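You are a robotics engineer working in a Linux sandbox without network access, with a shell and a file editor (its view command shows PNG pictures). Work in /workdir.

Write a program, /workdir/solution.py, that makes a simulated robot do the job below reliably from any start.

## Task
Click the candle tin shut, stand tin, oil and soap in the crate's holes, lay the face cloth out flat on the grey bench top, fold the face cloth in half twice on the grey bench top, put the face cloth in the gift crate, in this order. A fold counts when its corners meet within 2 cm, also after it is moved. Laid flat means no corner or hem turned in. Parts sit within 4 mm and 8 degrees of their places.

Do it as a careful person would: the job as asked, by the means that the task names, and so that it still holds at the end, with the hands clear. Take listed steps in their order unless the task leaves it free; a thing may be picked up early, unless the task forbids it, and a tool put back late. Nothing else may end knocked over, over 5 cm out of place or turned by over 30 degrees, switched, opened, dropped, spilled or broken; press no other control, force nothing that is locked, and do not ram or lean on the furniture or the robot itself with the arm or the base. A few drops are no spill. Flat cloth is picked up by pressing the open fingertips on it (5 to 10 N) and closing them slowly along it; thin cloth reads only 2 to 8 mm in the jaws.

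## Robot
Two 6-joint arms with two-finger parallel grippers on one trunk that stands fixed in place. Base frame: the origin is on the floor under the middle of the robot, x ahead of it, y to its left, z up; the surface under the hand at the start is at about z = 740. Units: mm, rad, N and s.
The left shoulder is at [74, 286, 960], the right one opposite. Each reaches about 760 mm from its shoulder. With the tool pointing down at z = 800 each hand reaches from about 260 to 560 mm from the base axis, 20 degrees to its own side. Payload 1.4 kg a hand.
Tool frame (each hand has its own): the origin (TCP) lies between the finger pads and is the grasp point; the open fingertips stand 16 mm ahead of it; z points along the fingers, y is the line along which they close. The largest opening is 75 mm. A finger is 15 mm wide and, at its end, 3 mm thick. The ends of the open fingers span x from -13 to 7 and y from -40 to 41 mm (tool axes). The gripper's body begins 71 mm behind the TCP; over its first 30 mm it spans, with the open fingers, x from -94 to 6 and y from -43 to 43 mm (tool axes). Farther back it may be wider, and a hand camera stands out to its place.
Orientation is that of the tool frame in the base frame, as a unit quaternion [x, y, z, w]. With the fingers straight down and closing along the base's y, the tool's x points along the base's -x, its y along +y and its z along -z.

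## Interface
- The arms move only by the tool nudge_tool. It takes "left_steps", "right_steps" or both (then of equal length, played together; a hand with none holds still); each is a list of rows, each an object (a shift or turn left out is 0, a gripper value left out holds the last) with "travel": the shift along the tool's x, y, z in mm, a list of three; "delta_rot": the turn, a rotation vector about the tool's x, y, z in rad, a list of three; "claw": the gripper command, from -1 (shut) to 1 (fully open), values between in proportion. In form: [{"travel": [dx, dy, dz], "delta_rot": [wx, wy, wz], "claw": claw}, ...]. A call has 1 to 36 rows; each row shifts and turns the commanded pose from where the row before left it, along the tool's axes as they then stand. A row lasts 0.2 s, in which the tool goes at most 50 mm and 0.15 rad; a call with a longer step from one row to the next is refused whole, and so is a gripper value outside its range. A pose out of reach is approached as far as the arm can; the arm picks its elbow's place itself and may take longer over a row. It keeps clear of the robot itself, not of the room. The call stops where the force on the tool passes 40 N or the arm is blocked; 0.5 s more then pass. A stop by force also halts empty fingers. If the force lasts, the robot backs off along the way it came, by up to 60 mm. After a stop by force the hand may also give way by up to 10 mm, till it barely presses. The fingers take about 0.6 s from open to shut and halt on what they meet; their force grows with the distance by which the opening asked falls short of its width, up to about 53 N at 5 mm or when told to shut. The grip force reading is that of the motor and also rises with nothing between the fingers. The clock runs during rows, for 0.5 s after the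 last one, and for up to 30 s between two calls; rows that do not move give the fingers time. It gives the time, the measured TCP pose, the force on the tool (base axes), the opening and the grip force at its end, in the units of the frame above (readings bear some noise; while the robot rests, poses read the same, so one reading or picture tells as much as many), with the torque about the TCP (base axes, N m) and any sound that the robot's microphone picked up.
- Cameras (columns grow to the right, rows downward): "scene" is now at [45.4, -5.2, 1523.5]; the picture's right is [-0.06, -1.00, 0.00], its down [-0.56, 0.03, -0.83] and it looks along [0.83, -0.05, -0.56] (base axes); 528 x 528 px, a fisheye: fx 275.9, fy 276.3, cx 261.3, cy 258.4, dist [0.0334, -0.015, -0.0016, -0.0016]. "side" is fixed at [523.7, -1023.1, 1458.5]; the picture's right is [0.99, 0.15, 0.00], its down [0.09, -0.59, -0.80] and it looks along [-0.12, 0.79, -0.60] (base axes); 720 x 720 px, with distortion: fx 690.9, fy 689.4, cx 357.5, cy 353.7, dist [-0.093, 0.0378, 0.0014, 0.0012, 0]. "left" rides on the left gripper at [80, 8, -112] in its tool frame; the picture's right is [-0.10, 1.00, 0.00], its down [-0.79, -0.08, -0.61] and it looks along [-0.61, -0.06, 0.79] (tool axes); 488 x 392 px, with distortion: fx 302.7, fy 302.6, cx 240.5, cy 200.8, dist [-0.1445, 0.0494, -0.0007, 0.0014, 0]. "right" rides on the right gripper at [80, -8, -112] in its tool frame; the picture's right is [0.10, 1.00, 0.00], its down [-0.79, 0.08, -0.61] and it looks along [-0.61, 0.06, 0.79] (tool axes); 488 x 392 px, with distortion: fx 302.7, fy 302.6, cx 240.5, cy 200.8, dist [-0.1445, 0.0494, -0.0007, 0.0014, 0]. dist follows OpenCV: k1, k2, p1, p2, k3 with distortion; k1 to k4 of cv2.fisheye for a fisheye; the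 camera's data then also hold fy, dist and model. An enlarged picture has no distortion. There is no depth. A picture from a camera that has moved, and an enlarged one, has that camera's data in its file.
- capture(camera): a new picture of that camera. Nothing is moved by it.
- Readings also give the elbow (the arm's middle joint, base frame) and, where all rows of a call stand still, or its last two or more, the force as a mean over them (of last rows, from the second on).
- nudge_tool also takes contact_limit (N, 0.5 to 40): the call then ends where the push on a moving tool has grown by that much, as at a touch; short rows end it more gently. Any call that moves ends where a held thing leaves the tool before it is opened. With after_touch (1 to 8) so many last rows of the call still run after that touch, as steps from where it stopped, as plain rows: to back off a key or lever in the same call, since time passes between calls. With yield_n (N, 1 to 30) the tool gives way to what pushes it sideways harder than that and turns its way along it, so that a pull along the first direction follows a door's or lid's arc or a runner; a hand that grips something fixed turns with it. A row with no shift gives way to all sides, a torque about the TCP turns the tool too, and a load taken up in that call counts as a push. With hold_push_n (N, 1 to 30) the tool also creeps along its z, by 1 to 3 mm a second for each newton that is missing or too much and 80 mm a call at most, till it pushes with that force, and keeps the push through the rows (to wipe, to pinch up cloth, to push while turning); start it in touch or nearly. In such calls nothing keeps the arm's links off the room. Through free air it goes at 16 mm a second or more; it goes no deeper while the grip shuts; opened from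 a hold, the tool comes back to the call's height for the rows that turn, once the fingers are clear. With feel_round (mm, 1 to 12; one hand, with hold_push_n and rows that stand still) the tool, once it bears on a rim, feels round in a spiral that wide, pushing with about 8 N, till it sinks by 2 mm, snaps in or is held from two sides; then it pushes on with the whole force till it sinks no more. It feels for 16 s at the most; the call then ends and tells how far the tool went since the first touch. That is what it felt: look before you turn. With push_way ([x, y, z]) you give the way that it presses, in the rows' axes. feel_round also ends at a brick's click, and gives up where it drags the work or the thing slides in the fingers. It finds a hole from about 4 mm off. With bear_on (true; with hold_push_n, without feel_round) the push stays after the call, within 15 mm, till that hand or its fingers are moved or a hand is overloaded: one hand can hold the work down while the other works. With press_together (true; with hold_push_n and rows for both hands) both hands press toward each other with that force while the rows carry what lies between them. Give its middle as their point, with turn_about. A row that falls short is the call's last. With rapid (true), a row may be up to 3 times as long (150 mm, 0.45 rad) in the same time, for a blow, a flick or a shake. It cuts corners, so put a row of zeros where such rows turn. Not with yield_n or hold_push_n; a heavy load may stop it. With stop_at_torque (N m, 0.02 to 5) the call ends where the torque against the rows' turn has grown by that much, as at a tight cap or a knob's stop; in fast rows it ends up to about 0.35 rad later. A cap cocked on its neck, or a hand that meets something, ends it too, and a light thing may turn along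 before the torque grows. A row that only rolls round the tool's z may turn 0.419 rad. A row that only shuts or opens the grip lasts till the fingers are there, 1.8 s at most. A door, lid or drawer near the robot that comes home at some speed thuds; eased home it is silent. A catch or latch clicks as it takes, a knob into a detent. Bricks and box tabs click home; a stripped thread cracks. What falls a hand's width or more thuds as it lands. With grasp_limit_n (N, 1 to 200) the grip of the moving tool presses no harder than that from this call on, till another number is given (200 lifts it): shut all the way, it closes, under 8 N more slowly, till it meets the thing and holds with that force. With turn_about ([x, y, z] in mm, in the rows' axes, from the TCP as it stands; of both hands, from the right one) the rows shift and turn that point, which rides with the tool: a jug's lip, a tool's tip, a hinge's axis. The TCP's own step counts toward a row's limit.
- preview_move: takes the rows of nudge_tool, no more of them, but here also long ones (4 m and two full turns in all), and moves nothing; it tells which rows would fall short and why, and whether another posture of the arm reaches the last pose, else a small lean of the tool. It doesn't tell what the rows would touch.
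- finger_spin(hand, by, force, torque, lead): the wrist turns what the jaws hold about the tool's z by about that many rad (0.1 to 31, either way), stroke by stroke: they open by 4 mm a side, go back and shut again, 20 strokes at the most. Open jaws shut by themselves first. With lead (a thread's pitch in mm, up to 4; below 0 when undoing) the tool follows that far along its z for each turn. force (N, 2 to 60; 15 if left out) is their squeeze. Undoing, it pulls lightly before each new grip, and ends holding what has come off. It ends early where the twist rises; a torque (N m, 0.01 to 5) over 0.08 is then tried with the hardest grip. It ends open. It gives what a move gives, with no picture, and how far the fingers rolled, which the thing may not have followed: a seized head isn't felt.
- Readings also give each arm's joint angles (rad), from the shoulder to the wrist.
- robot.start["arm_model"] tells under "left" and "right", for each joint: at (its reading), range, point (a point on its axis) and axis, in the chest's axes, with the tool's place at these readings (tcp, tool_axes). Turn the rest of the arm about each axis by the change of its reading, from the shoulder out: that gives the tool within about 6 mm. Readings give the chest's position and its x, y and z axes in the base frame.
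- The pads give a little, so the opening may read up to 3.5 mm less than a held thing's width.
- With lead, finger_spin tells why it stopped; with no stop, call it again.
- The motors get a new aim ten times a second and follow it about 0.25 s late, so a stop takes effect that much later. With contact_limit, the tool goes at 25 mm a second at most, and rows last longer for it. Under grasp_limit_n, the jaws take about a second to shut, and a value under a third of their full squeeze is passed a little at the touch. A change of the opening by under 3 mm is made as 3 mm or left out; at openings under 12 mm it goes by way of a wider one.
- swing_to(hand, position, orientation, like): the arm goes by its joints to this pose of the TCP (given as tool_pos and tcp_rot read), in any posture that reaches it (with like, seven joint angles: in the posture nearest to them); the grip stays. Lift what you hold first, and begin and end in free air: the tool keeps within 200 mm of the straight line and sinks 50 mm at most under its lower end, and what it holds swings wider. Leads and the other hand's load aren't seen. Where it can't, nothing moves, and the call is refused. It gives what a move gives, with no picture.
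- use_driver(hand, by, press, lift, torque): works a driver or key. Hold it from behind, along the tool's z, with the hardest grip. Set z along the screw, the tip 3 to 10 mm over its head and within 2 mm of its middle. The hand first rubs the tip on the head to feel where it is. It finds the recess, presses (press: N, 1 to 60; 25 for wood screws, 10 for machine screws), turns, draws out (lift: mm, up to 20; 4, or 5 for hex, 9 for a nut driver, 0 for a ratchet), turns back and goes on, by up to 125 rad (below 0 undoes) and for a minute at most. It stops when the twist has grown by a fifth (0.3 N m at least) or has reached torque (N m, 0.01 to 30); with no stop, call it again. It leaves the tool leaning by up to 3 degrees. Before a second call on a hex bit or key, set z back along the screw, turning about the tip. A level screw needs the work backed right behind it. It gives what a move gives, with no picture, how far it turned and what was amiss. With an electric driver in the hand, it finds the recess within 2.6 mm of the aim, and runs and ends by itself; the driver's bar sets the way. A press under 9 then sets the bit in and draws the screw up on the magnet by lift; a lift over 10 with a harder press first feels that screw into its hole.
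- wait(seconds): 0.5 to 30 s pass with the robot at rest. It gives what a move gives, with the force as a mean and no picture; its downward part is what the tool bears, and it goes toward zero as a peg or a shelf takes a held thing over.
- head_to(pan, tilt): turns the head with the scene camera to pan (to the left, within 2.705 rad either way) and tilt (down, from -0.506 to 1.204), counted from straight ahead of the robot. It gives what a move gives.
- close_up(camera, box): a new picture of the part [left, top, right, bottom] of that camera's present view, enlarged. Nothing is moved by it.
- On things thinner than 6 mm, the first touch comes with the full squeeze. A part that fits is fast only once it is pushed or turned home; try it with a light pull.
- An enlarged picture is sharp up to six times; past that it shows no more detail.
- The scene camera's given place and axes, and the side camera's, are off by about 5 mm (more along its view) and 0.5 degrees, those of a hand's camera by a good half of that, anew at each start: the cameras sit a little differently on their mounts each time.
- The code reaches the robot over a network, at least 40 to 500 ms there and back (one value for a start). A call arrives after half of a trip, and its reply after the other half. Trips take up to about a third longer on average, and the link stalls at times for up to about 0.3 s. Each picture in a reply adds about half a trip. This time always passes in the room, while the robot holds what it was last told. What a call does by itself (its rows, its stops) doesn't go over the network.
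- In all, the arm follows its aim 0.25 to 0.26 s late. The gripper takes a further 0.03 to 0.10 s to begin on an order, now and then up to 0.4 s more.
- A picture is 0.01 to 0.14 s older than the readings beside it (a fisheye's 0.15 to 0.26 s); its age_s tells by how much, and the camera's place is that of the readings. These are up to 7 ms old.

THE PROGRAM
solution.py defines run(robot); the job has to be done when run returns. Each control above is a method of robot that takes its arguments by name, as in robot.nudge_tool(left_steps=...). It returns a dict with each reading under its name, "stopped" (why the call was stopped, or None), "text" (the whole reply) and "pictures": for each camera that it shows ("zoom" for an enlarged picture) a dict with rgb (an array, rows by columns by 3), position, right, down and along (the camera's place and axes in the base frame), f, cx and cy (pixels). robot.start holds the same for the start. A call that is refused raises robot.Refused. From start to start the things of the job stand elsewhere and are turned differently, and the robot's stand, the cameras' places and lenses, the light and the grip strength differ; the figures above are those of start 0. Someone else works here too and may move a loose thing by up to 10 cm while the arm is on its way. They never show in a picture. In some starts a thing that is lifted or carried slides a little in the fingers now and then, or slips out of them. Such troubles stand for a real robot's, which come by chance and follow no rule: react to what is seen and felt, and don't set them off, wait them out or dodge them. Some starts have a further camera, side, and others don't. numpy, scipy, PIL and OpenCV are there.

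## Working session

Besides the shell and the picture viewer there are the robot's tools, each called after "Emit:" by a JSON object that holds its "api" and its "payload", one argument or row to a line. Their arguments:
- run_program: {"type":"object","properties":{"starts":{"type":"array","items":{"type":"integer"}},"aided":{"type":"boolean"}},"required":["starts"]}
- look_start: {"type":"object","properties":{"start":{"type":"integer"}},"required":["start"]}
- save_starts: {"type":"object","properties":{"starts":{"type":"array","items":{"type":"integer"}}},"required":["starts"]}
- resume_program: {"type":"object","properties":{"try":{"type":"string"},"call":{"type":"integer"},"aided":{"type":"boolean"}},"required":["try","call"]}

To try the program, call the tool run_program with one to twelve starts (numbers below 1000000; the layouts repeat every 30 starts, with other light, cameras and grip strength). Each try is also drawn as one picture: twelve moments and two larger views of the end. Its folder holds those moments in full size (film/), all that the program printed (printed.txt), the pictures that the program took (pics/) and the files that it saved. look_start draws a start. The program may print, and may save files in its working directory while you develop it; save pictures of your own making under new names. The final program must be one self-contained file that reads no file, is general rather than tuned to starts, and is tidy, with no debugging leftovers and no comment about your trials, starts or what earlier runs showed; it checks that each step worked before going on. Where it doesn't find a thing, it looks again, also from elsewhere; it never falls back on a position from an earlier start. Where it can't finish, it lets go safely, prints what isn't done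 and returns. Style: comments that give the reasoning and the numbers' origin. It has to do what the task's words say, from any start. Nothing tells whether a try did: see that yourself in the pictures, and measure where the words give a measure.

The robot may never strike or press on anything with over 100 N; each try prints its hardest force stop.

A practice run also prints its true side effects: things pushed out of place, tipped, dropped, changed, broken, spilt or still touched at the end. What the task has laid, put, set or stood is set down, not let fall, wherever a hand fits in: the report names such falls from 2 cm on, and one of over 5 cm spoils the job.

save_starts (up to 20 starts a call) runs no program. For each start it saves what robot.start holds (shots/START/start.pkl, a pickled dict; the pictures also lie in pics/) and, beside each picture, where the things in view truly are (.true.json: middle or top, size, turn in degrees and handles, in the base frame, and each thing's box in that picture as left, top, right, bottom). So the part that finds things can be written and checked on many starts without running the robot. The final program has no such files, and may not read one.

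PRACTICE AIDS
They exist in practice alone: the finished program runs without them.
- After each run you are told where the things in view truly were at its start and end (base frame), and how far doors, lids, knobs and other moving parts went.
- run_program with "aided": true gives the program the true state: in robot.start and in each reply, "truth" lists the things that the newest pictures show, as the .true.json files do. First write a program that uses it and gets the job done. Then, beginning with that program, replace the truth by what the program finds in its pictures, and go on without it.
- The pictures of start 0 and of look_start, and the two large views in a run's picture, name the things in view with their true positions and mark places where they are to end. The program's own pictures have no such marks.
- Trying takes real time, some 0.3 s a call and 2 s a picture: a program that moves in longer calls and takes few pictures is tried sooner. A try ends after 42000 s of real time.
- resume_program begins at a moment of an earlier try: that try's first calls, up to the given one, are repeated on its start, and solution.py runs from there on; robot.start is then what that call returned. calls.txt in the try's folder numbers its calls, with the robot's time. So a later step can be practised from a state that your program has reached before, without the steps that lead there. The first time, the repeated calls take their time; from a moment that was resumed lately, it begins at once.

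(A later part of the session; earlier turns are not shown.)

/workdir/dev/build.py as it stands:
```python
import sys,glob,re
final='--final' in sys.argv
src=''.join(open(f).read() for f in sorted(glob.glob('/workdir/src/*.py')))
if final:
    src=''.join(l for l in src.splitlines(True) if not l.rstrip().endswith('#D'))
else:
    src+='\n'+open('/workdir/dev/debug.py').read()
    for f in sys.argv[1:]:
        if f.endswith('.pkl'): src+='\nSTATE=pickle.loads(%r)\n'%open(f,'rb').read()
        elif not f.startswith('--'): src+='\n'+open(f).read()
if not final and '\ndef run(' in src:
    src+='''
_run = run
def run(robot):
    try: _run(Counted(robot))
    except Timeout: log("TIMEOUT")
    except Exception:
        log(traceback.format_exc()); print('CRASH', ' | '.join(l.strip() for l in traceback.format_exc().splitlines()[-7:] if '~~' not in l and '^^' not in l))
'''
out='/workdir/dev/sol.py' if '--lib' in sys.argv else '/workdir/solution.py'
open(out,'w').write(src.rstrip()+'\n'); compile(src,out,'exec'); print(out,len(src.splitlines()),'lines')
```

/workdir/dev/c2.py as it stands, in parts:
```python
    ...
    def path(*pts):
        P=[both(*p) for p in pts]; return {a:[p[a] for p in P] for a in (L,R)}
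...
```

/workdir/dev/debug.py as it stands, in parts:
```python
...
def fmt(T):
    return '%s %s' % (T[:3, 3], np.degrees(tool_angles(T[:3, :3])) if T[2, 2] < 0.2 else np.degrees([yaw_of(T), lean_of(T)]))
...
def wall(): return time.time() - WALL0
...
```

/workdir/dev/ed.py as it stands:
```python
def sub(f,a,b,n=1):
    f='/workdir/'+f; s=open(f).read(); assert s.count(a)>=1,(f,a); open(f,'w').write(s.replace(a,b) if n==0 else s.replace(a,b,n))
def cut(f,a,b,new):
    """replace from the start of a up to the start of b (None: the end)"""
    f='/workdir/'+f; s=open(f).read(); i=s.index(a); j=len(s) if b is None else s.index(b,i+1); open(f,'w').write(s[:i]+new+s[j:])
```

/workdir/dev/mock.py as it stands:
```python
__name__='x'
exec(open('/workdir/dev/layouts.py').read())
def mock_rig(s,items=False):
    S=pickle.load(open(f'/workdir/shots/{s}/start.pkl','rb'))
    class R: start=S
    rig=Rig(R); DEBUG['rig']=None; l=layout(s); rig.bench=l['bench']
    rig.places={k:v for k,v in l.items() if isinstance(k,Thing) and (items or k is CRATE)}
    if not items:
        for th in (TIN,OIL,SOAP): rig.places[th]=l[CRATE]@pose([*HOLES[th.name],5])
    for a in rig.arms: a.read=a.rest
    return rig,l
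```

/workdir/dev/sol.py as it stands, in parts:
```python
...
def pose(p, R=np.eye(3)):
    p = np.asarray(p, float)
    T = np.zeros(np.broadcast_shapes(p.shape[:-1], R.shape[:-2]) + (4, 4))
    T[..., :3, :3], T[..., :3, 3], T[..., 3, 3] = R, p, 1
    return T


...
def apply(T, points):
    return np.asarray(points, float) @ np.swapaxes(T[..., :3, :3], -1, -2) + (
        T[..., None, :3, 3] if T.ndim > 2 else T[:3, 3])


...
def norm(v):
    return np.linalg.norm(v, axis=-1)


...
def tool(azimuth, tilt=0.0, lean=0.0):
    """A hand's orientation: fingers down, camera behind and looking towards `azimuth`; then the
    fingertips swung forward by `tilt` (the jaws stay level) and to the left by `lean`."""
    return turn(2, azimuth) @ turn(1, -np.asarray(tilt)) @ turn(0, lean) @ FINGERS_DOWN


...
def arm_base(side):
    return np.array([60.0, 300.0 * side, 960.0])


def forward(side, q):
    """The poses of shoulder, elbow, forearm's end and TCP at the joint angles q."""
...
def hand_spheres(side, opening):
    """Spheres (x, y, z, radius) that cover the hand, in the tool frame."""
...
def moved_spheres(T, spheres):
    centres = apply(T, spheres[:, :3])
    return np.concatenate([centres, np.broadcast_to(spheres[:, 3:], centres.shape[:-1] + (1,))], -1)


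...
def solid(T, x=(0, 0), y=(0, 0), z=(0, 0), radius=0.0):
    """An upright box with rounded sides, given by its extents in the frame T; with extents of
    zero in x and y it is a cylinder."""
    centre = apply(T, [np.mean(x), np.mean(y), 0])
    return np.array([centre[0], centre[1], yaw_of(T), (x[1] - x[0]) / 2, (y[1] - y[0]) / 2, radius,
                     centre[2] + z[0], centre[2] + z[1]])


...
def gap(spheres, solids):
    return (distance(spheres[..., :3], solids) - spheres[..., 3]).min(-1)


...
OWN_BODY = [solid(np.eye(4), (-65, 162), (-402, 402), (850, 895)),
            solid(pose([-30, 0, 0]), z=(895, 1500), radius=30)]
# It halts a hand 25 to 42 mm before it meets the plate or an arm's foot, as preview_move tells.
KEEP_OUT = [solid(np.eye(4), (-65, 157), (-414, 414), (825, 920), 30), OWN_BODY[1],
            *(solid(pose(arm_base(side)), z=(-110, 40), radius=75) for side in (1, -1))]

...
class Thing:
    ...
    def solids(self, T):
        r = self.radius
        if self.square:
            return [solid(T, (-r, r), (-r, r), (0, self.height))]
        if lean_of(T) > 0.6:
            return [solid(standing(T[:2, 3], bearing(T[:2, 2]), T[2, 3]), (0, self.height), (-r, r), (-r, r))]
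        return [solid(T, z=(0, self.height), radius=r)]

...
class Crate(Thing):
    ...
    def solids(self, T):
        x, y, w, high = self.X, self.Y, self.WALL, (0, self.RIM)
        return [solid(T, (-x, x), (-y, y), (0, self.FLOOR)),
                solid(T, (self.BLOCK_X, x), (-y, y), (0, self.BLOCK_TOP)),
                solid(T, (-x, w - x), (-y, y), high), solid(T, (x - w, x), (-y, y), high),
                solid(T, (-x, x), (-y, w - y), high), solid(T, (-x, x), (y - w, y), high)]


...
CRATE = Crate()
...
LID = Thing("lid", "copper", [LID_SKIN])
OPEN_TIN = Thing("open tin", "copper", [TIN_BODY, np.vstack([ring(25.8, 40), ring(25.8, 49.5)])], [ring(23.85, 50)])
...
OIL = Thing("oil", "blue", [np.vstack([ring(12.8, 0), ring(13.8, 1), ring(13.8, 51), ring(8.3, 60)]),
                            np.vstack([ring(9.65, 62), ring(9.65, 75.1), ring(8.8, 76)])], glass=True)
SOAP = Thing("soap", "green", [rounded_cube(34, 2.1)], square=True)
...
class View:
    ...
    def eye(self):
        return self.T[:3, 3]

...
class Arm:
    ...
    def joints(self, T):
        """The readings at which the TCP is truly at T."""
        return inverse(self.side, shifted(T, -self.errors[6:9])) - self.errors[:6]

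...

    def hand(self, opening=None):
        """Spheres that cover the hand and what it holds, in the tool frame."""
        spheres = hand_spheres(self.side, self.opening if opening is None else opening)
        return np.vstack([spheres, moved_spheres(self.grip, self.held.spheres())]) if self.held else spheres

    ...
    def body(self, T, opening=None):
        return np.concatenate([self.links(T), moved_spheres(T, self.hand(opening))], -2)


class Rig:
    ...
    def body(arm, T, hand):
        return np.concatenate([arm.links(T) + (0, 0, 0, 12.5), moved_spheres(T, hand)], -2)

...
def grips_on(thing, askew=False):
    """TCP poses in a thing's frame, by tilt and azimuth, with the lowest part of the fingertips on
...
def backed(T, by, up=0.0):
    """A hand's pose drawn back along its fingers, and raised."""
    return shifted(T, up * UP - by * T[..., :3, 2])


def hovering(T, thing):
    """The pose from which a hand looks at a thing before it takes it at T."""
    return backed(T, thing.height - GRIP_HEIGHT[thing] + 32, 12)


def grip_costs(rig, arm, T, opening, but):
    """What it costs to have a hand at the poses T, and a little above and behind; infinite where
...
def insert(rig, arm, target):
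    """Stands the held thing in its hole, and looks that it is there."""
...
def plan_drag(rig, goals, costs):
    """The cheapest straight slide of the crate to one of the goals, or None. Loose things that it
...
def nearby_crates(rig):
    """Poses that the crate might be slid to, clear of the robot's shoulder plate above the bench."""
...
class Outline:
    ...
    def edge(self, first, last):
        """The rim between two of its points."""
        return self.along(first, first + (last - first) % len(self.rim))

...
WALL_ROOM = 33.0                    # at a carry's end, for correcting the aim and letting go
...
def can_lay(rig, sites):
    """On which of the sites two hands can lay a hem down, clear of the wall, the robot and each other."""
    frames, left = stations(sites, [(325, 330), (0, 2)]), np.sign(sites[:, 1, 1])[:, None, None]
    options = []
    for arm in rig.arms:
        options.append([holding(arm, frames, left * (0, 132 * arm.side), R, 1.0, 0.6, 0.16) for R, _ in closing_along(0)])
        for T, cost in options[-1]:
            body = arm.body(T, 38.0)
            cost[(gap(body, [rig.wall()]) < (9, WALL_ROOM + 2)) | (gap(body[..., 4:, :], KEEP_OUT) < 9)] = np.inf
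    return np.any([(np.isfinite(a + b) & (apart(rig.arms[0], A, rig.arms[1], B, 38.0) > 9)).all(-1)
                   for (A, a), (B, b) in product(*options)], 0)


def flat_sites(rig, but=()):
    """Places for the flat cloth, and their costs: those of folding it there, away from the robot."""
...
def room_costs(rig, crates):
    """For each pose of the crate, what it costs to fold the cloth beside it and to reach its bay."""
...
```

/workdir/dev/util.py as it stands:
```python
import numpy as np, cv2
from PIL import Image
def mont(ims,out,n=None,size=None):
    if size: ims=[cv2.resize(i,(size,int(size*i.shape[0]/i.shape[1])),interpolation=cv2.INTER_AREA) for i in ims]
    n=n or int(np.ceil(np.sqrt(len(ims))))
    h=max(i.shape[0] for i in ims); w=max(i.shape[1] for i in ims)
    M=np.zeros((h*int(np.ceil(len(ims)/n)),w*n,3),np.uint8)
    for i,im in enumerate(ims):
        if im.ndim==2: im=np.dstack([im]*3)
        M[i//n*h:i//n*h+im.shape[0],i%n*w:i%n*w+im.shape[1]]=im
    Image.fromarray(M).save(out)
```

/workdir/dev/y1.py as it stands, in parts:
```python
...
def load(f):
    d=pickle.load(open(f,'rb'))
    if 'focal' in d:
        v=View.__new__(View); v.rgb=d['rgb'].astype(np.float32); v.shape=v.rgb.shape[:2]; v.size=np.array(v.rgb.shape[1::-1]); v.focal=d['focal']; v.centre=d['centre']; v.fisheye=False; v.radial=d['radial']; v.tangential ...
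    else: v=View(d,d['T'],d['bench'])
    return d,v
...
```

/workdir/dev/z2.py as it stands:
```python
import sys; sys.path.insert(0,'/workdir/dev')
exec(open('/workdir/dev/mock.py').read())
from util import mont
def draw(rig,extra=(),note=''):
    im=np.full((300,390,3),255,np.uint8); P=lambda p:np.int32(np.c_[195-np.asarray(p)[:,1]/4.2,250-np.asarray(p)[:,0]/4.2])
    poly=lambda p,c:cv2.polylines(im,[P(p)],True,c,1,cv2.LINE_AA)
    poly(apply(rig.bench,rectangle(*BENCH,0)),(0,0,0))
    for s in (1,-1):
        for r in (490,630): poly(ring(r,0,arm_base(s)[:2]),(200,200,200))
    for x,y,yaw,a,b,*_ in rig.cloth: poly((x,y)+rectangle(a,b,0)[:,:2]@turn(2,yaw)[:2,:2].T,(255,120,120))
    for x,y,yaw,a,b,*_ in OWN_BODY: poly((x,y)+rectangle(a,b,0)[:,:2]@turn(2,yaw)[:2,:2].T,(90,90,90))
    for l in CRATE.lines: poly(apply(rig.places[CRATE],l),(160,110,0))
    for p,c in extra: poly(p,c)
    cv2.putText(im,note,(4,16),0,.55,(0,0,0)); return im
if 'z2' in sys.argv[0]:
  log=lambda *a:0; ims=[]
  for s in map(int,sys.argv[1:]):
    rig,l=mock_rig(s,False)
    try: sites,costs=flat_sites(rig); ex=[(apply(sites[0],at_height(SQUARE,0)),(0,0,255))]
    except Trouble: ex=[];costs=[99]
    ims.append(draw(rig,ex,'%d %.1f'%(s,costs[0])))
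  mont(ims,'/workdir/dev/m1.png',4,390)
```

```bash
cd /workdir; cat > /tmp/q3.py <<'EOF'
import sys; sys.path.insert(0,'/workdir/dev')
exec(open('/workdir/dev/mock.py').read())
import re,collections
D=[x for s in (0,3) for x in pickle.load(open(f'/workdir/runs/036_start{s}/prev.pkl','rb'))]
rig,l=mock_rig(0); A={a.side:a for a in rig.arms}
ok=[];bad=[]
for side,tr,t in D:
    if 'every row' in t: ok+= [(side,T) for T in tr[-8:]]
    elif 'body' in t:
        m=re.search(r"row (\d+): the arm would meet",t); k=int(m[1])-1
        if k<10: continue
        ok+=[(side,T) for T in tr[max(k-5,9):k]]; bad.append((side,tr[k]))
print(len(ok),len(bad))
H=hand_spheres(1,36.); n=len(H)
def groups(side,T):
    b=A[side].body(T,36.); h=b[12:]; nf=n-16-4-5
    return [b[4:9],b[9:12],h[:nf],h[nf:nf+16],h[nf+16:nf+20],h[nf+20:]]
names='fore wrist fingers body motor camera'.split()
sol={'plate':OWN_BODY[:1],'foot':KEEP_OUT[2:]}
def G(L): return np.array([[gap(g,s) for s in sol.values() for g in groups(side,T)] for side,T in L])
GO,GB=G(ok),G(bad); lo=GO.min(0); print(dict(zip([k+' '+n for k in sol for n in names],lo.round())))
ex=(GB<lo).any(1); print('explained',ex.sum(),'of',len(ex),(GB<lo).sum(0))
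for (side,T),g in list(zip(bad,GB-lo))[:0]: print(fmt(T),g.round())
pickle.dump((ok,bad),open('/tmp/probe.pkl','wb'))
for (side,T),g,e in zip(bad,GB-lo,ex):
    if not e: print(side,fmt(T),g.round().astype(int))
for s,th in ((6,OIL),(22,SOAP),(28,LID),(5,LID)):
    rig,l=mock_rig(s,True); KEEP_OUT[:2]=OWN_BODY; K=KEEP_OUT[2:]; del KEEP_OUT[2:]
    for arm in rig.arms:
        T=rig.places[th]@grips_on(th); c=grip_costs(rig,arm,T,min(2*th.radius+14,75),[th]); T=T[np.isfinite(c)]
        if len(T):
            g=G([(arm.side,t) for t in T])-lo; k=np.argmax(g.min(1)); print(s,arm.name,fmt(T[k]),g[k].round())
    KEEP_OUT+=K
EOF
python3 /tmp/q3.py
```

```text
3878 94
{'plate fore': np.float64(68.0), 'plate wrist': np.float64(68.0), 'plate fingers': np.float64(1.0), 'plate body': np.float64(11.0), 'plate motor': np.float64(31.0), 'plate camera': np.float64(0.0), 'foot fore': np.float64(12.0), 'foot wrist': np.float64(30.0), 'foot fingers': np.float64(13.0), 'foot body': np.float64(6.0), 'foot motor': np.float64(8.0), 'foot camera': np.float64(-18.0)}
explained 29 of 94 [ 1  3  0  7  6  0  0  0  0  0  0 17]
1 [188.2 462.6 772.8] [102.5  12.3   2. ] [ 27  22  40  19  21  26  72  84  83  84 102  82]
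1 [222.  411.3 811.2] [123.9   2.1  11.2] [ 70  57  23  15  18  77 111 113  77  87 107 148]
1 [ 39.5 436.4 879.7] [-2.4  7.4 -6.8] [121  79   9  42  43  88  93  66  11  19  33  95]
1 [178.  435.9 856.6] [40.  11.7 -2.7] [95 74 21 22 33 40 84 75 72 73 79  7]
1 [ 35.4 493.7 774.7] [-176.4   25.     2.4] [ 49  44  47  37  35  78  73  79  67  73  85 132]
1 [173.3 475.7 827.4] [-11.8  26.2   3.1] [ 70  60  28  18  22  82  65  63  70  72  76 127]
1 [ 47.7 473.3 872.2] [ 0.  25.6 -2.3] [122  87  38  42  57  78 108  87  44  51  64 129]
1 [297.7 252.7 755.7] [ 3.1 23.7 -4.4] [ 12  24 113  87  51   4  47  67 126 119 100  47]
1 [175.4 178.9 847. ] [10.5 -4.   1.9] [ 88  56   3  11  22  56 100  91  50  57  88  60]
1 [191.8 436.8 778.7] [91.3 -5.6 -2.1] [ 42  38  36  23  31   2  96 108  79  84 115  61]
1 [-13.5 555.  779.7] [128.7  24.9   1.2] [ 47  58 109  89  81  32  74  94 138 135 125  77]
1 [191.9 150.6 835.3] [-41.6  -2.2  -6.1] [ 82  54   7   5  23  41 123 127 104 112 132  42]
1 [ 70.1 576.6 768.7] [85.8 26.9 -3.8] [ 37  55 142 118  84  31  70  93 158 152 128  76]
1 [109.3 485.8 804.3] [164.2  25.8   7.5] [ 71  58  43  31  37  68  98  98  68  77  92 142]
1 [-12.1 543.8 791.8] [117.3  21.8  -7.1] [ 47  53 100  80  70   5  70  86 136 134 117  55]
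1 [148.2 476.7 857.1] [12.3 23.2 -6.7] [106  94  38  37  53  59  95  85  67  70  88  99]
1 [231.1 168.6 756.1] [57.  23.2  9.8] [ 24  12  42  19  20   3 119 130  95 103 119 173]
1 [225.8 178.2 775.1] [-76.4   5.6   4.4] [ 20   8  24   3   2  21  74  87  87  89 106  69]
1 [  8.2 467.3 819.1] [117.6   4.2  -8.9] [68 57 37 22 34 14 78 77 74 79 90  4]
1 [ 63.5 467.4 854. ] [-13.1  13.9   1.7] [100  71  19  25  31  90  75  56  31  36  47 112]
1 [ 81.4 573.  757.8] [70.5 26.   5.8] [ 26  45 136 110  77  35  66  89 154 147 124  79]
1 [ 79.4 472.9 806.9] [32.5  4.1 -3.3] [68 60 36 24 36 22 77 76 55 60 88 75]
1 [230.6 400.1 866.3] [28.9 22.6 -6.9] [96 81 37 31 44 27 69 61 81 79 68  4]
1 [184.1 443.4 846.7] [54.9 12.5  1.2] [86 71 36 21 31 30 81 75 82 83 84  6]
1 [129.3 474.6 840.4] [135.7  26.2   1.6] [ 80  53  25  12  30  38  72  63  53  56  68 101]
1 [118.3 462.6 815. ] [52.2 -0.3 -2.4] [ 75  67  36  24  40  19  92  93  72  78 102  28]
1 [ 96.6 496.3 758.1] [132.7  27.3   2.1] [ 6  3 58 32 16 12 38 49 72 67 71 84]
1 [207.6 427.7 790. ] [-70.7  -3.   -6.5] [ 44  33  15   5  12  64  75  78  57  65  80 146]
1 [  8.8 468.4 851.5] [167.1  18.2   7.3] [103  86  31  30  45  44  91  78  49  54  77  86]
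1 [222.1 306.2 786.9] [-74.8  19.1  -3.7] [ 39  28  18   5   7  30  43  44  33  39  56 106]
1 [196.6  81.  869.8] [55.9  5.9  3.4] [113  63   8  30  40  64 151 150 110 118 138 199]
1 [ 72.7 504.8 886.9] [ 94.7  24.6 -10.4] [116 110  81  71  82  42  81  70  88  83  74   2]
-1 [ 116.4 -486.8  797.5] [ 1.2 19.9  0.1] [ 54  47  41  29  25  76  61  62  62  66  78 129]
-1 [ 113.  -475.   846.5] [-3.7 24.8  0.8] [ 92  77  29  23  37  59  73  61  48  52  64 113]
-1 [ 236.6 -230.9  850.8] [ 27.6  13.7 -10.5] [89 74 38 27 44 31 78 72 83 82 80  3]
-1 [  92.2 -507.6  791.4] [ 8.3 -3.1 -5.1] [ 41  34  47  32  28  93  66  72  74  78  88 140]
-1 [ 211.8 -438.9  789.2] [-111.3   10.5   -9.3] [ 54  47  27  18  25  66 103 112  84  91 116 129]
-1 [  76.3 -514.1  755.5] [-138.7    7.4    1.3] [ 42  49  83  62  66  20  78  94  95  94 112  87]
-1 [ 155.7 -471.2  752.5] [-126.6    4.2    2.2] [18 19 54 29 32 19 62 75 76 74 91 90]
-1 [  28.4 -453.3  834.8] [-67.8  19.    1.7] [71 54 16  3 18  4 37 27 30 30 35 23]
-1 [ 230.4 -421.1  800.9] [ 72.4  -2.1 -11. ] [ 33  21  19   4   3  51  27  32  58  60  54 126]
-1 [ 194.8 -458.7  847.1] [52.1 23.2 -4.8] [ 94  66  18  23  26 102  99  88  68  72  85 153]
-1 [  99.8 -479.4  887.7] [-99.3  23.6  -1.1] [119 107  58  57  69  48  81  66  58  56  62   1]
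-1 [ 215.7 -423.1  879. ] [-51.8  18.8   5.3] [111  94  35  40  53  48  88  77  82  81  80   4]
-1 [ 101.1 -443.6  827.1] [-67.5  -5.4   4. ] [84 74 28 21 38 37 93 90 56 68 89  6]
-1 [ 189.1 -446.   863. ] [-118.8   -2.2   -1.8] [112  91  26  35  52  89 117 110  71  77 104 103]
-1 [  32.3 -452.9  877. ] [-46.9  27.5  -7.4] [104  75  15  25  40  29  55  30  14  12  16  46]
-1 [  81.1 -454.   848.7] [-121.     1.5   -8.1] [104  90  32  32  50  50  98  87  46  53  83  35]
-1 [ 139.6 -494.6  774.4] [-143.9   27.    -4.9] [ 36  29  50  30  30  57  84  94  82  86 103 143]
-1 [  95.2 -508.9  785. ] [21.8 -2.8 10.5] [ 64  58  45  36  45 122 108 118  87  96 112 172]
-1 [  36.3 -462.5  844.1] [-2.8  7.5  1.8] [ 91  67  19  17  26  68  71  56  34  40  53 111]
-1 [ 232.  -258.6  835.5] [13.3  7.4 -4.7] [86 77 48 35 48 28 81 76 77 78 85  2]
-1 [  83.1 -488.7  791.4] [-27.4   5.9   0.4] [56 52 47 34 41 32 72 77 66 70 93 90]
-1 [ 210.4 -226.   757.9] [-86.3   6.9  -7.1] [ 19  10  25   5   2  29  54  59  36  39  57 116]
-1 [ 219.3 -430.3  818.7] [73.5  8.9 -4.2] [ 62  39  16   3   5  70  69  64  54  59  74 146]
-1 [  47.  -459.1  812.4] [-40.5   1.2   8.3] [76 67 31 20 37 18 84 82 45 53 83 78]
-1 [ 100.8 -462.3  847.8] [-153.3    9.8  -14.9] [112  88  33  35  52  56 112 102  51  61  86 121]
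-1 [  67.2 -473.1  803.3] [10.5 25.9 12.8] [ 84  71  32  30  35 104 104 102  53  64  83 151]
-1 [ 115.7 -482.   803.7] [-132.    25.2   -6.9] [52 40 37 20 26 19 67 67 59 63 81 95]
-1 [  21.3 -560.6  758.1] [-70.5  23.7   3.3] [ 39  53 125 102  79  31  81 103 139 135 131 101]
-1 [   6.5 -510.6  760.1] [159.   21.1  -1.4] [ 53  53  49  39  48 113  90 101  87  92 105 158]
-1 [ 189.2 -253.2  859.2] [41.9  1.8  4.5] [101  73   3  21  33  59  85  69  34  39  64   3]
-1 [  60.2 -490.4  786. ] [-1.5 13.9 -5.6] [ 36  29  40  25  17  63  37  42  54  58  60 121]
-1 [ 212.9 -285.1  897.6] [-6.5  3.6  1.1] [143 121  42  68  79  96 117  97  52  57  76   8]
-1 [249.8 -31.2 804.6] [111.6   6.8  -5.3] [ 50  23  14   1   8  84 163 180 199 202 212 208]
6 left [ 217.6 -216.8  789.7] [-140.    57.3    0. ] [ 50.  54.  25.  27.  38. 128. 166. 145.  77. 100. 115. 212.]
6 right [ 209. -224.  792.] [70.  0.  0.] [37. 22.  8. -5.  1. 11. 70. 74. 53. 58. 87. 51.]
22 left [ 232.6 -362.9  775. ] [-82.   52.7   0. ] [-41. -33.  25.  10.  -4.  55.  44.  17.  46.  44.  48. 103.]
22 right [ 234.  -373.   776.5] [-82.   0.   0.] [ 32.  25.  33.  18.  18.  33.  77.  87.  68.  72. 100.  78.]
28 left [237.6  11.3 757.6] [-136.    48.1    0. ] [ 54.  58.  32.  31.  41. 136. 169. 207. 206. 208. 217. 272.]
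28 right [237.3  -1.6 757.6] [134.   48.1   0. ] [ 49.  54.  31.  30.  40. 133. 168. 208. 213. 215. 220. 276.]
5 right [ 222.  -451.   758.5] [-92.   0.   0.] [ 37.  39.  58.  38.  48.  36. 108. 125. 108. 110. 138.  94.]
```

```bash
cd /workdir; cat > /tmp/q4.py <<'EOF'
import sys; sys.path.insert(0,'/workdir/dev')
exec(open('/workdir/dev/mock.py').read())
ok,bad=pickle.load(open('/tmp/probe.pkl','rb')); rig,l=mock_rig(0); A={a.side:a for a in rig.arms}
K=list(KEEP_OUT)
def G(L): return np.array([[gap(A[s].body(T,36.)[4:],k) for k in (K[:1],K[2:])] for s,T in L])
GO,GB=G(ok),G(bad); bins=[-60,-30,-20,-15,-10,-5,0,5,10,15,20,30,60]
print('ok ',np.histogram(GO.min(1),bins)[0]); print('bad',np.histogram(GB.min(1),bins)[0])
m=GO[:,0]<GO[:,1]; print('ok plate',np.histogram(GO[m].min(1),bins)[0]); m=GB[:,0]<GB[:,1]; print('bad plate',np.histogram(GB[m].min(1),bins)[0])
for s,th in ((6,OIL),(22,SOAP),(28,LID),(5,LID),(28,OPEN_TIN),(28,OIL),(28,SOAP)):
    rig,l=mock_rig(s,True); KEEP_OUT[:]=OWN_BODY
    for arm in rig.arms:
        T=rig.places[th]@grips_on(th); c=grip_costs(rig,arm,T,min(2*th.radius+14,75),[th]); T=T[np.isfinite(c)]
        if len(T):
            g=np.array([gap(arm.body(t,50.)[...,4:,:],K) for t in (T,backed(T,30,8),backed(T,50,12),hovering(T,th))]).T
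            for k in np.argsort(-g[:,:3].min(1))[:2]: print(s,th.name,arm.name,fmt(T[k]),g[k].round())
EOF
python3 /tmp/q4.py; grep -n "transfer lid" runs/028_start28/log.txt | cut -c1-200 | head -3; grep -n "KEEP_OUT" src/*.py | cut -c1-170
```

```text
ok  [  12   50   65  111  143  173  196  202  214  229  494 1321]
bad [ 2 35 13 24 12  4  2  2  0  0  0  0]
ok plate [  12   50   63  101  132  163  180  194  197  220  468 1290]
bad plate [ 2 21 10 18 11  4  2  2  0  0  0  0]
6 oil left [ 217.6 -216.8  789.7] [-140.    57.3    0. ] [-4. 16. 29. 46.]
6 oil left [ 216.8 -217.5  790.5] [-140.    52.7    0. ] [-10.   8.  22.  40.]
6 oil right [ 209. -224.  792.] [70.  0.  0.] [-24. -24. -22. -17.]
6 oil right [ 209. -224.  792.] [-80.   0.   0.] [-26. -26. -23. -19.]
22 soap left [ 232.6 -362.9  775. ] [-82.   52.7   0. ] [ -8. -13. -15. -15.]
22 soap left [ 232.4 -361.9  774.2] [-82.   57.3   0. ] [-21. -14. -16. -16.]
22 soap right [ 234.  -373.   776.5] [-82.   0.   0.] [-2. -2. -2. -2.]
22 soap right [ 233.8 -371.9  777.2] [-82.    8.6   0. ] [-3. -4. -4. -4.]
28 lid left [237.6  11.3 757.6] [-136.    48.1    0. ] [ 3. 19. 30. 26.]
28 lid left [235.7  12.8 757.6] [-121.    48.1    0. ] [-2.  9. 17. 14.]
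28 lid right [237.3  -1.6 757.6] [134.   48.1   0. ] [ 2. 18. 28. 24.]
28 lid right [237.7   1.  758.3] [149.  43.   0.] [ 1. 18. 30. 25.]
5 lid right [ 222.  -451.   758.5] [-92.   0.   0.] [10.  8.  8.  8.]
5 lid right [ 222.  -451.   758.5] [-107.    0.    0.] [ 4. -0. -0. -0.]
28 open tin left [ 236.2 -220.4  773.7] [-130.    57.3    0. ] [10. 26. 37. 43.]
28 open tin left [ 235.5 -221.2  774.5] [-130.    52.7    0. ] [ 4. 20. 30. 36.]
28 open tin right [ 229. -229.  776.] [65.  0.  0.] [-5. -2. -2. -2.]
28 open tin right [ 229. -229.  776.] [80.  0.  0.] [-6. -6. -6. -6.]
28 oil left [ 238.1 -361.2  789.7] [-106.    57.3    0. ] [ 3. 10. 16. 23.]
28 oil right [ 235. -372.  792.] [59.  0.  0.] [5. 7. 7. 9.]
28 oil right [ 235. -372.  792.] [74.  0.  0.] [1. 1. 1. 4.]
28 soap right [ 221.9 -436.8  776.9] [37.  37.2  0. ] [-17. -22. -22. -22.]
28 soap right [ 224.4 -434.9  777.6] [37.  24.1  0. ] [-14. -19. -22. -22.]
41:  93.5 transfer lid right [229.    5.8 758.5] [61.5  0.   0. ] -> [ 226.1 -229.   798.5] [59.2 -0.   0. ] 0.00
58: 138.0 transfer lid right [228.8   3.8 758.5] [61.8  0.   0. ] -> [ 226.1 -229.   798.5] [59.2 -0.   0. ] 0.00
src/10_geometry.py:255:KEEP_OUT = [solid(np.eye(4), (-65, 157), (-414, 414), (825, 920), 30), OWN_BODY[1],
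src/30_robot.py:174:        gaps = [gap(body, solids), gap(body[..., 4:, :], KEEP_OUT),
src/50_placing.py:44:                       gap(moved_spheres(backed(T, 50, 12), hand), KEEP_OUT),
src/50_placing.py:227:        room = min(gap(hand, rig.things(but=[OPEN_TIN]) + rig.furniture()).min(), gap(hand, KEEP_OUT).min() + 4, 6)
src/60_cloth_moves.py:181:                keys.append(T if cost < 0.35 and gap(arm.body(T), [rig.wall(), *KEEP_OUT[:1]]) > 5 else keys[-1])
src/65_laying.py:27:            cost[(gap(body, [rig.wall()]) < (9, WALL_ROOM + 2)) | (gap(body[..., 4:, :], KEEP_OUT) < 9)] = np.inf
```

```bash
cd /workdir; cat > /tmp/q5.py <<'EOF'
import sys; sys.path.insert(0,'/workdir/dev')
exec(open('/workdir/dev/mock.py').read())
import re
from scipy.optimize import least_squares
D=[x for s in (0,3) for x in pickle.load(open(f'/workdir/runs/036_start{s}/prev.pkl','rb'))]
rig,l=mock_rig(0); A={a.side:a for a in rig.arms}; M=np.diag([1,-1,1,1.])
ok=[];bad=[];edge=[]
for side,tr,t in D:
    f=(lambda T:T) if side==1 else (lambda T:M@T@M)
    if 'every row' in t: ok+= [f(T) for T in tr[-4:]]
    elif 'body' in t:
        m=re.search(r"row (\d+): the arm would meet the robot's body; short by ([\d.]+)",t); k=int(m[1])-1
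        if k<10: continue
        ok+=[f(T) for T in tr[max(k-4,9):k-1]]; bad.append(f(tr[k])); edge.append((float(m[2]),norm((tr[k]-tr[k-1])[:3,3])))
print(np.round(edge[:14],1).tolist())
ok,bad=np.array(ok),np.array(bad); g=gap(A[1].body(ok,36.)[:,4:],KEEP_OUT); ok=ok[g<45]; print(len(ok),len(bad))
def model(p,T):
    sol=[solid(np.eye(4),(-65,p[0]),(-p[1],p[1]),(p[2],p[3])),solid(pose(arm_base(1)),z=(-110,p[4]),radius=p[5])]
    return gap(moved_spheres(T,p[6:].reshape(-1,4)),sol)
rng=np.random.default_rng(0); best=[]
S0=np.array([(0,0,0,30),(-10,0,-40,45),(-44,25,-80,50),(-44,-25,-80,50),(-44,0,-120,60),(-44,0,-160,60),(84,8,-118,45)],float)
for it in range(14):
    p0=np.r_[162,402,850,895,30,50,S0.ravel()]; p1=p0+rng.normal(0,8,len(p0))*(it>0)
    def res(p): return np.r_[np.maximum(2-model(p,ok),0),2*np.maximum(model(p,bad)+2,0),(p-p0)*.03]
    r=least_squares(res,p1,loss='soft_l1',f_scale=2,max_nfev=40); best.append((r.cost,r.x))
c,p=min(best,key=lambda b:b[0]); print(np.round(sorted(b[0] for b in best)),p[:6].round(),p[6:].reshape(-1,4).round().tolist())
bins=[-60,-20,-10,-5,-2,0,2,5,10,20,60]; print('ok ',np.histogram(model(p,ok),bins)[0]); print('bad',np.histogram(model(p,bad),bins)[0])
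np.save('/tmp/fitp.npy',p)
for s,th in ((6,OIL),(22,SOAP),(28,LID),(5,LID),(28,OPEN_TIN),(28,OIL),(28,SOAP)):
    rig,l=mock_rig(s,True); KEEP_OUT[:]=OWN_BODY
    for arm in rig.arms:
        T=rig.places[th]@grips_on(th); c=grip_costs(rig,arm,T,min(2*th.radius+14,75),[th]); T=T[np.isfinite(c)]
        f=(lambda T:T) if arm.side==1 else (lambda T:M@T@M)
        if len(T):
            g=np.array([model(p,f(t)) for t in (T,backed(T,30,8),backed(T,50,12),hovering(T,th))]).T
            for k in np.argsort(-g[:,:3].min(1))[:1]: print(s,th.name,arm.name,fmt(T[k]),g[k].round())
T=pose([225.2,-455.4,760.4],tool(np.radians(-121.3))); print('65 refused',model(p,M@T@M))
for xyz,az in (([229,5.8,758.5],61.5),([226.1,-229,798.5],59.2)): T=pose(xyz,tool(np.radians(az))); print('28 ok',model(p,M@T@M))
EOF
time python3 /tmp/q5.py
```

```text
[[10.0, 11.8], [6.0, 12.5], [13.0, 15.3], [4.0, 12.7], [4.0, 11.8], [14.0, 16.1], [14.0, 11.7], [3.0, 13.1], [7.0, 8.8], [6.0, 13.1], [12.0, 14.2], [9.0, 9.5], [14.0, 13.8], [3.0, 13.5]]
1764 94
[142. 194. 206. 219. 230. 275. 277. 277. 280. 296. 328. 387. 554. 586.] [150. 424. 835. 860.  46.  49.] [[-16.0, 17.0, -12.0, 45.0], [-4.0, -23.0, -22.0, 40.0], [-34.0, 3.0, -64.0, 75.0], [-47.0, -2.0, -76.0, 84.0], [-49.0, -3.0, -128.0, 57.0], [-44.0, 7.0, -164.0, 59.0], [88.0, 8.0, -135.0, 25.0]]
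ok  [   0    0    2    3    7   20   30   64  216 1054]
bad [ 4 24 29 19 15  1  2  0  0  0]
6 oil left [ 217.6 -216.8  789.7] [-140.    57.3    0. ] [11. 35. 52. 70.]
6 oil right [ 209. -224.  792.] [70.  0.  0.] [-11.  -1.   2.  14.]
22 soap left [ 232.6 -362.9  775. ] [-82.   52.7   0. ] [-9. -8. -3. -4.]
22 soap right [ 234.  -373.   776.5] [-82.   0.   0.] [ 8. 12. 20. 18.]
28 lid left [237.6  11.3 757.6] [-136.    48.1    0. ] [19. 36. 49. 44.]
28 lid right [231.    5.  758.5] [59.  0.  0.] [19. 20. 23. 23.]
5 lid right [ 222.  -451.   758.5] [-77.   0.   0.] [23. 22. 25. 24.]
28 open tin left [ 236.2 -220.4  773.7] [-130.    57.3    0. ] [24. 42. 56. 63.]
28 open tin right [ 229. -229.  776.] [65.  0.  0.] [12. 17. 20. 21.]
28 oil left [ 238.1 -361.2  789.7] [-106.    57.3    0. ] [12. 25. 34. 44.]
28 oil right [ 235. -372.  792.] [29.  0.  0.] [40. 37. 39. 46.]
28 soap right [ 224.4 -434.9  777.6] [37.  24.1  0. ] [-2.  0.  1.  2.]
65 refused 5.205353034889001
28 ok 14.917765581135043
28 ok 14.803669130439232
real	0m26.111s
user	0m50.842s
sys	0m0.108s
```

```bash
cd /workdir; python3 - <<'EOF'
s=open('/tmp/q5.py').read()
s=s.replace("return gap(moved_spheres(T,p[6:].reshape(-1,4)),sol)","return gap(moved_spheres(T,SP(p)),sol)")
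s=s.replace("rng=np.random.default_rng(0)","SP=lambda p:np.insert(p[6:].reshape(-1,3),1,[0,0,0,0,8],1)\nrng=np.random.default_rng(0)")
s=s.replace("S0=np.array([(0,0,0,30),(-10,0,-40,45),(-44,25,-80,50),(-44,-25,-80,50),(-44,0,-120,60),(-44,0,-160,60),(84,8,-118,45)],float)","S0=np.array([(-10,-15,48),(-45,-72,82),(-45,-125,58),(-45,-165,58),(88,-130,28)],float)")
s=s.replace("np.r_[162,402,850,895,30,50,","np.r_[152,420,838,865,45,50,").replace("p[6:].reshape(-1,4).round()","SP(p).round()").replace("print(np.round(edge[:14],1).tolist())","")
s=s[:s.index("for s,th in")]+s[s.index("T=pose([225.2"):]
open('/tmp/q6.py','w').write(s)
EOF
python3 /tmp/q6.py; sed -n 205,240p src/50_placing.py
```

```text
1764 94
[259. 280. 284. 284. 287. 294. 294. 294. 294. 294. 295. 339. 434. 441.] [149. 421. 839. 857.  48.  47.] [[-22.0, 0.0, -26.0, 64.0], [-34.0, 0.0, -67.0, 82.0], [-67.0, 0.0, -71.0, 78.0], [-46.0, 0.0, -169.0, 59.0], [88.0, 8.0, -134.0, 27.0]]
ok  [   0    2    2    5    5   18   19   65  199 1068]
bad [ 0 25 32 19 14  1  0  3  0  0]
65 refused 4.701064298069795
28 ok 15.112025463771417
28 ok 12.646426340390093
    plan = plan_move(rig, thing, towards, avoid)
    if plan is None:
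        raise NoWay(f"no hand can move the {thing.name}")
    carry_to(rig, thing, plan, set_down)


def entries(rig, arm, target, mouth):
    """Ways into a seat whose mouth lies so far above the target, the easiest first. Its play is
    under 1 mm, less than the arm's error. So the thing is tipped, and its low edge is let down 4 mm
    clear of the rim, swept against it, righted, and eased off it again. The soft wrist takes up
    what the sweep goes too far. The arm errs most along its reach, so that is the way to sweep."""
    thing, ways = arm.held, []
    slant, outward = np.sqrt(2) if thing.square else 1.0, bearing(target[:3, 3] - arm_base(arm.side))
    reach, tip = slant * thing.radius, 0.21 if thing is OIL else 0.16
    corners = yaw_of(target) + np.pi / 4 + np.arange(4) * np.pi / 2
    for angle in corners if thing.square else outward + np.arange(8) * np.pi / 4:
        low = at_height(heading(angle), 0)
        sweep = -low if thing is LID else low       # a lid goes round its neck
        keys = [(-4 * slant, 4, tip), (8, 4, tip), (6, 4, 0), (-5, 4, 0), (0, 4, 0), (-4, -6, tip), (0, -8, tip)]
        way = np.array([pose(target[:3, 3] + reach * low + out * sweep + (mouth + up) * UP, rotmat(lean * np.cross(UP, low)))
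                        @ pose(-reach * low, target[:3, :3]) @ inv(arm.grip) for out, up, lean in keys])
        hand = moved_spheres(way, hand_spheres(arm.side, arm.opening))
        room = min(gap(hand, rig.things(but=[OPEN_TIN]) + rig.furniture()).min(), gap(hand, KEEP_OUT).min() + 4, 6)
        ease = min(room / 6, arm.slack(way).min() / 0.12)
        if ease > 0:
            ways.append((ease + 0.3 * np.cos(2 * (angle - outward)) + 0.05 * sweep[:2] @ heading(outward), way[:5]))
    ways.sort(key=lambda pair: -pair[0])
    return [way for _, way in ways[:4]] or [backed(target @ inv(arm.grip), 0, mouth + 4)[None].repeat(5, 0)]


def put_in(rig, arm, base, target, mouth):
    """Sets the held thing into its seat on the crate or the open tin. Both are measured in the same
    hand's pictures, so that the arm's errors drop out. The joints have some play, so a correction
    is checked by another look. Gives the target as seen."""
    for attempt in range(4):
        over = backed(target @ inv(arm.grip), 45, mouth + 10)
```

```bash
cd /workdir; cat dev/ed.py; python3 - <<'EOF'
import sys; sys.path.insert(0,'/workdir/dev')
from ed import *
sub('10_geometry','''# It halts a hand 25 to 42 mm before it meets the plate or an arm's foot, as preview_move tells.
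KEEP_OUT = [solid(np.eye(4), (-65, 157), (-414, 414), (825, 920), 30), OWN_BODY[1],
            *(solid(pose(arm_base(side)), z=(-110, 40), radius=75) for side in (1, -1))]''',
'''# The robot halts a hand well before it meets the plate or an arm's foot: where these spheres round
# the left hand would touch these solids. Both are fitted to what preview_move refuses.
HAND_BULK = np.array([(-22, 0, -26, 68), (-34, 0, -67, 86), (-67, 0, -71, 82), (-46, 0, -169, 63), (88, 8, -134, 31)], float)
KEEP_OUT = [solid(np.eye(4), (-65, 149), (-421, 421), (839, 857)),
            *(solid(pose(arm_base(side)), z=(-110, 48), radius=47) for side in (1, -1))]''')
sub('30_robot','''    def hand(self, opening=None):''','''    def leeway(self, T):
        """How far (mm) the hand is at T from where the robot would halt it. It goes by its readings."""
        return gap(moved_spheres(forward(self.side, self.joints(T))[-1], HAND_BULK * (1, self.side, 1, 1)), KEEP_OUT)

    def hand(self, opening=None):''')
sub('30_robot','gap(body[..., 4:, :], KEEP_OUT),','gap(body[..., 4:, :], OWN_BODY), arm.leeway(T),')
sub('50_placing','''                       gap(moved_spheres(backed(T, 50, 12), hand), KEEP_OUT),''','''                       arm.leeway(backed(T, 0, 10)), arm.leeway(backed(T, 50, 12)),''')
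sub('50_placing','gap(hand, KEEP_OUT).min() + 4, 6)','arm.leeway(way).min() + 2, 6)')
sub('60_cloth_moves','''                keys.append(T if cost < 0.35 and gap(arm.body(T), [rig.wall(), *KEEP_OUT[:1]]) > 5 else keys[-1])''','''                keys.append(T if cost < 0.35 and min(gap(arm.body(T), [rig.wall()]), arm.leeway(T)) > 5 else keys[-1])''')
sub('65_laying','''            body = arm.body(T, 38.0)
            cost[(gap(body, [rig.wall()]) < (9, WALL_ROOM + 2)) | (gap(body[..., 4:, :], KEEP_OUT) < 9)] = np.inf''','''            cost[(gap(arm.body(T, 38.0), [rig.wall()]) < (9, WALL_ROOM + 2)) | (arm.leeway(T) < 9)] = np.inf''')
EOF
python3 dev/build.py --lib; python3 dev/f5.py "[6,22,28,5,3,19]" & python3 dev/f5.py "[8,18,27,24]"; wait
```

```text
def sub(f,a,b,n=1):
    f='/workdir/'+f; s=open(f).read(); assert s.count(a)>=1,(f,a); open(f,'w').write(s.replace(a,b) if n==0 else s.replace(a,b,n))
def cut(f,a,b,new):
    """replace from the start of a up to the start of b (None: the end)"""
    f='/workdir/'+f; s=open(f).read(); i=s.index(a); j=len(s) if b is None else s.index(b,i+1); open(f,'w').write(s[:i]+new+s[j:])
/workdir/dev/sol.py 2882 lines
6 lid r0/0.0 w4 | tin r24/0.4 w4 | TROUBLE no hand can move the oil 0 s
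22 lid r0/0.0 w4 | tin r17/0.3 w4 | oil r24/0.5 w4 | SLIDE r [-57, 20] 2 | TROUBLE no hand can move the soap 2 s
28 TROUBLE no hand can move the lid 0 s
5 max tilt 0 | room 0.1 | flat [401, 72] -7 0.1 | f1 drag 0 l90/0 r90/0 0.00 | hem 1.0 - 0.8 - turn 0.8 - 0.5 - | f2 l90/14 0.10 | st r90/29 0.21 8 s
8 max tilt 31 | room inf | CLEAR | CLEAR | TROUBLE there is no room on the bench for the cloth within both hands' reach 12 s
3 max tilt 57 | room 0.4 | flat [394, 83] -7 0.1 | f1 drag 0 l90/0 r90/0 0.00 | hem 0.7 - 0.8 - turn 0.7 - 0.5 - | f2 l90/14 0.10 | st r90/14 0.13 7 s
18 max tilt 53 | room inf | CLEAR | CLEAR | TROUBLE there is no room on the bench for the cloth within both hands' reach 12 s
19 max tilt 53 | room inf | CLEAR | SLIDE l [-283, 229] 2 | flat [517, 206] -29 3.2 | f1 drag 86 l90/14 r90/29 0.30 | hem 4.7 5.1 5.9 - turn 4.6 - - - | f2 l90/14 0.10 | st l90/0 0.18 6 s
27 SLIDE l [-260, 276] 7 | max tilt 31 | room inf | SLIDE l [-136, 160] -5 | flat [480, 64] 17 2.0 | f1 drag 96 l-90/0 r-90/0 0.00 | hem 2.7 - 4.1 3.3 turn 2.8 - - - | f2 l90/29 0.20 | st NONE 11 s
24 SLIDE l [-244, 167] -4 | max tilt 31 | room inf | CLEAR | SLIDE r [-112, 246] 14 | flat [507, 30] 19 2.3 | f1 drag 121 l-90/0 r-90/0 0.00 | hem 3.1 - 5.0 3.8 turn 3.5 - - 4.3 | f2 r90/29 0.20 | st l90/0 0.34 16 sTraceback (most recent call last):
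  File "<stdin>", line 3, in <module>
  File "/workdir/dev/ed.py", line 2, in sub
    f='/workdir/'+f; s=open(f).read(); assert s.count(a)>=1,(f,a); open(f,'w').write(s.replace(a,b) if n==0 else s.replace(a,b,n))
                       ~~~~^^^
FileNotFoundError: [Errno 2] No such file or directory: '/workdir/10_geometry'
```

```bash
cd /workdir; sed -i "s#f='/workdir/'+f;#f='/workdir/'+(f if '/' in f else 'src/'+f+'.py');#" dev/ed.py; python3 - <<'EOF'
import sys; sys.path.insert(0,'/workdir/dev')
from ed import *
cut('10_geometry',"# It halts a hand 25 to 42",None,
'''# The robot halts a hand well before it meets the plate or an arm's foot: where these spheres round
# the left hand would touch these solids. Both are fitted to what preview_move refuses.
HAND_BULK = np.array([(-22, 0, -26, 68), (-34, 0, -67, 86), (-67, 0, -71, 82), (-46, 0, -169, 63), (88, 8, -134, 31)], float)
KEEP_OUT = [solid(np.eye(4), (-65, 149), (-421, 421), (839, 857)),
            *(solid(pose(arm_base(side)), z=(-110, 48), radius=47) for side in (1, -1))]
''')
sub('30_robot','''    def hand(self, opening=None):''','''    def leeway(self, T):
        """How far (mm) the hand is at T from where the robot would halt it. It goes by its readings."""
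        return gap(moved_spheres(forward(self.side, self.joints(T))[-1], HAND_BULK * (1, self.side, 1, 1)), KEEP_OUT)

    def hand(self, opening=None):''')
sub('30_robot','gap(body[..., 4:, :], KEEP_OUT),','gap(body[..., 4:, :], OWN_BODY), arm.leeway(T),')
sub('50_placing','''gap(moved_spheres(backed(T, 50, 12), hand), KEEP_OUT),''','''arm.leeway(backed(T, 0, 10)), arm.leeway(backed(T, 50, 12)),''')
sub('50_placing','gap(hand, KEEP_OUT).min() + 4, 6)','arm.leeway(way).min() + 2, 6)')
sub('60_cloth_moves','''gap(arm.body(T), [rig.wall(), *KEEP_OUT[:1]]) > 5''','''min(gap(arm.body(T), [rig.wall()]), arm.leeway(T)) > 5''')
cut('65_laying','''            body = arm.body(T, 38.0)''','    return np.any(','''            cost[(gap(arm.body(T, 38.0), [rig.wall()]) < (9, WALL_ROOM + 2)) | (arm.leeway(T) < 9)] = np.inf
''')
EOF
python3 dev/build.py --lib; python3 dev/f5.py "[6,22,28,5,3]"; cat > /tmp/q7.py <<'EOF'
import sys; sys.path.insert(0,'/workdir/dev'); sys.argv=['x','[]']
exec(open('/workdir/dev/f5.py').read().split("for s in eval")[0])
for s in (8,18,19,24,27):
    rig,l=mock_rig(s,False); print(s,fmt(rig.bench),fmt(rig.places[CRATE]))
    sites,costs=flat_sites(rig,but=rig.places); m=apply(sites,[(135,0,0)])[:,0]; print('  sites',len(sites),costs[:3].round(1),m[:,:2].min(0),m[:,:2].max(0))
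    goals=nearby_crates(rig); c=room_costs(rig,goals); k=np.argsort(c)[:3]; print('  goals',len(goals),np.isfinite(c).sum(),c[k].round(1),[fmt(g) for g in goals[k]])
    for lim in (2,4,100):
        d=plan_drag(rig,goals,np.where(c<c.min()+lim,c,np.inf)); print('  drag',lim,d and (d.arm.name,fmt(d.path[-1]),round(d.cost,1)))
EOF
python3 /tmp/q7.py
```

```text
/workdir/dev/sol.py 2887 lines
6 max tilt 57 | room 0.1 | flat [401, 72] -7 0.1 | f1 drag 0 l90/0 r90/0 0.00 | hem 1.0 - 0.8 - turn 0.6 - 0.5 - | f2 l90/14 0.10 | st r90/14 0.15 11 s
22 SLIDE r [-57, 20] 2 | max tilt 24 | room 0.1 | flat [401, 72] -7 0.1 | f1 drag 0 l90/0 r90/0 0.00 | hem 0.8 - 0.8 - turn 0.6 - 0.5 - | f2 l90/14 0.10 | st r90/14 0.13 12 s
28 max tilt 0 | room 0.4 | flat [406, 83] 3 0.2 | f1 drag 28 l90/0 r90/0 0.00 | hem 0.9 - 1.1 - turn 1.3 - 1.1 - | f2 l90/14 0.10 | st r90/14 0.17 8 s
5 max tilt 0 | room 0.1 | flat [401, 72] -7 0.1 | f1 drag 0 l90/0 r90/0 0.00 | hem 0.9 - 0.8 - turn 0.8 - 0.5 - | f2 l90/14 0.10 | st r90/29 0.21 8 s
3 max tilt 0 | room 0.4 | flat [394, 83] -7 0.1 | f1 drag 0 l90/0 r90/0 0.00 | hem 0.7 - 0.8 - turn 0.7 - 0.5 - | f2 l90/14 0.10 | st r90/14 0.13 8 s
8 [441. 158. 740.] [45.  0.] [655. -33. 740.] [141.   0.]
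  sites 126 [0.7 0.7 0.7] [398.4   7.1] [538.7 166.7]
  goals 5730 829 [3.8 4.1 4.1] ['[ 590.9 -193.3  740. ] [110.   0.]', '[ 596.4 -237.5  740. ] [128.8   0. ]', '[ 586.6 -235.3  740. ] [140.4   0. ]']
  drag 2 None
  drag 4 ('right', '[ 601.6 -184.7  740. ] [132.9   0. ]', np.float64(6.8))
  drag 100 ('right', '[ 601.6 -184.7  740. ] [132.9   0. ]', np.float64(6.8))
18 [441. 158. 740.] [45.  0.] [679.  15. 740.] [-157.    0.]
  sites 126 [0.7 0.7 0.7] [398.4   7.1] [538.7 166.7]
  goals 5144 885 [5.1 5.1 5.3] ['[ 573.3 -165.2  740. ] [-145.4    0. ]', '[ 576.8 -166.5  740. ] [-145.6    0. ]', '[ 582.4 -183.5  740. ] [-132.    0.]']
  drag 2 ('right', '[ 619.3 -163.5  740. ] [-127.8    0. ]', np.float64(8.4))
  drag 4 ('right', '[ 619.3 -163.5  740. ] [-127.8    0. ]', np.float64(8.4))
  drag 100 ('right', '[ 619.3 -163.5  740. ] [-127.8    0. ]', np.float64(8.4))
19 [405. 405. 740.] [45.  0.] [550. 306. 740.] [-58.   0.]
  sites 107 [3.2 3.2 3.2] [426.2 137.6] [575.9 358.2]
  goals 6047 80 [3.2 3.2 3.2] ['[259.5 638.9 740. ] [-1.  0.]', '[303.  670.3 740. ] [6.6 0. ]', '[303.9 706.1 740. ] [-52.4   0. ]']
  drag 2 ('left', '[290.1 581.6 740. ] [-51.4   0. ]', np.float64(4.1))
  drag 4 ('left', '[290.1 581.6 740. ] [-51.4   0. ]', np.float64(4.1))
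  drag 100 ('left', '[290.1 581.6 740. ] [-51.4   0. ]', np.float64(4.1))
24 [441. 158. 740.] [45.  0.] [711. -26. 740.] [-65.   0.]
  sites 126 [0.7 0.7 0.7] [398.4   7.1] [538.7 166.7]
  goals 4982 1426 [2.2 2.2 2.4] ['[ 566.1 -206.3  740. ] [-49.5   0. ]', '[ 601.3 -245.6  740. ] [-51.4   0. ]', '[ 610.8 -259.1  740. ] [-44.1   0. ]']
  drag 2 ('right', '[ 602.  -207.8  740. ] [-42.9   0. ]', np.float64(4.6))
  drag 4 ('right', '[ 602.  -207.8  740. ] [-42.9   0. ]', np.float64(4.6))
  drag 100 ('right', '[ 602.  -207.8  740. ] [-42.9   0. ]', np.float64(4.6))
27 [511.  87. 740.] [45.  0.] [733. -42. 740.] [-77.   0.]
  sites 111 [0.7 0.7 0.7] [394.3  -2.5] [535.8 166.7]
  goals 5504 3108 [1.8 2.1 2.1] ['[ 578.4 -198.9  740. ] [-34.1   0. ]', '[ 560.6 -197.5  740. ] [-41.4   0. ]', '[ 554.2 -212.4  740. ] [-46.5   0. ]']
  drag 2 ('right', '[ 597.6 -185.5  740. ] [-44.4   0. ]', np.float64(4.8))
  drag 4 ('right', '[ 597.6 -185.5  740. ] [-44.4   0. ]', np.float64(4.8))
  drag 100 ('right', '[ 597.6 -185.5  740. ] [-44.4   0. ]', np.float64(4.8))
```

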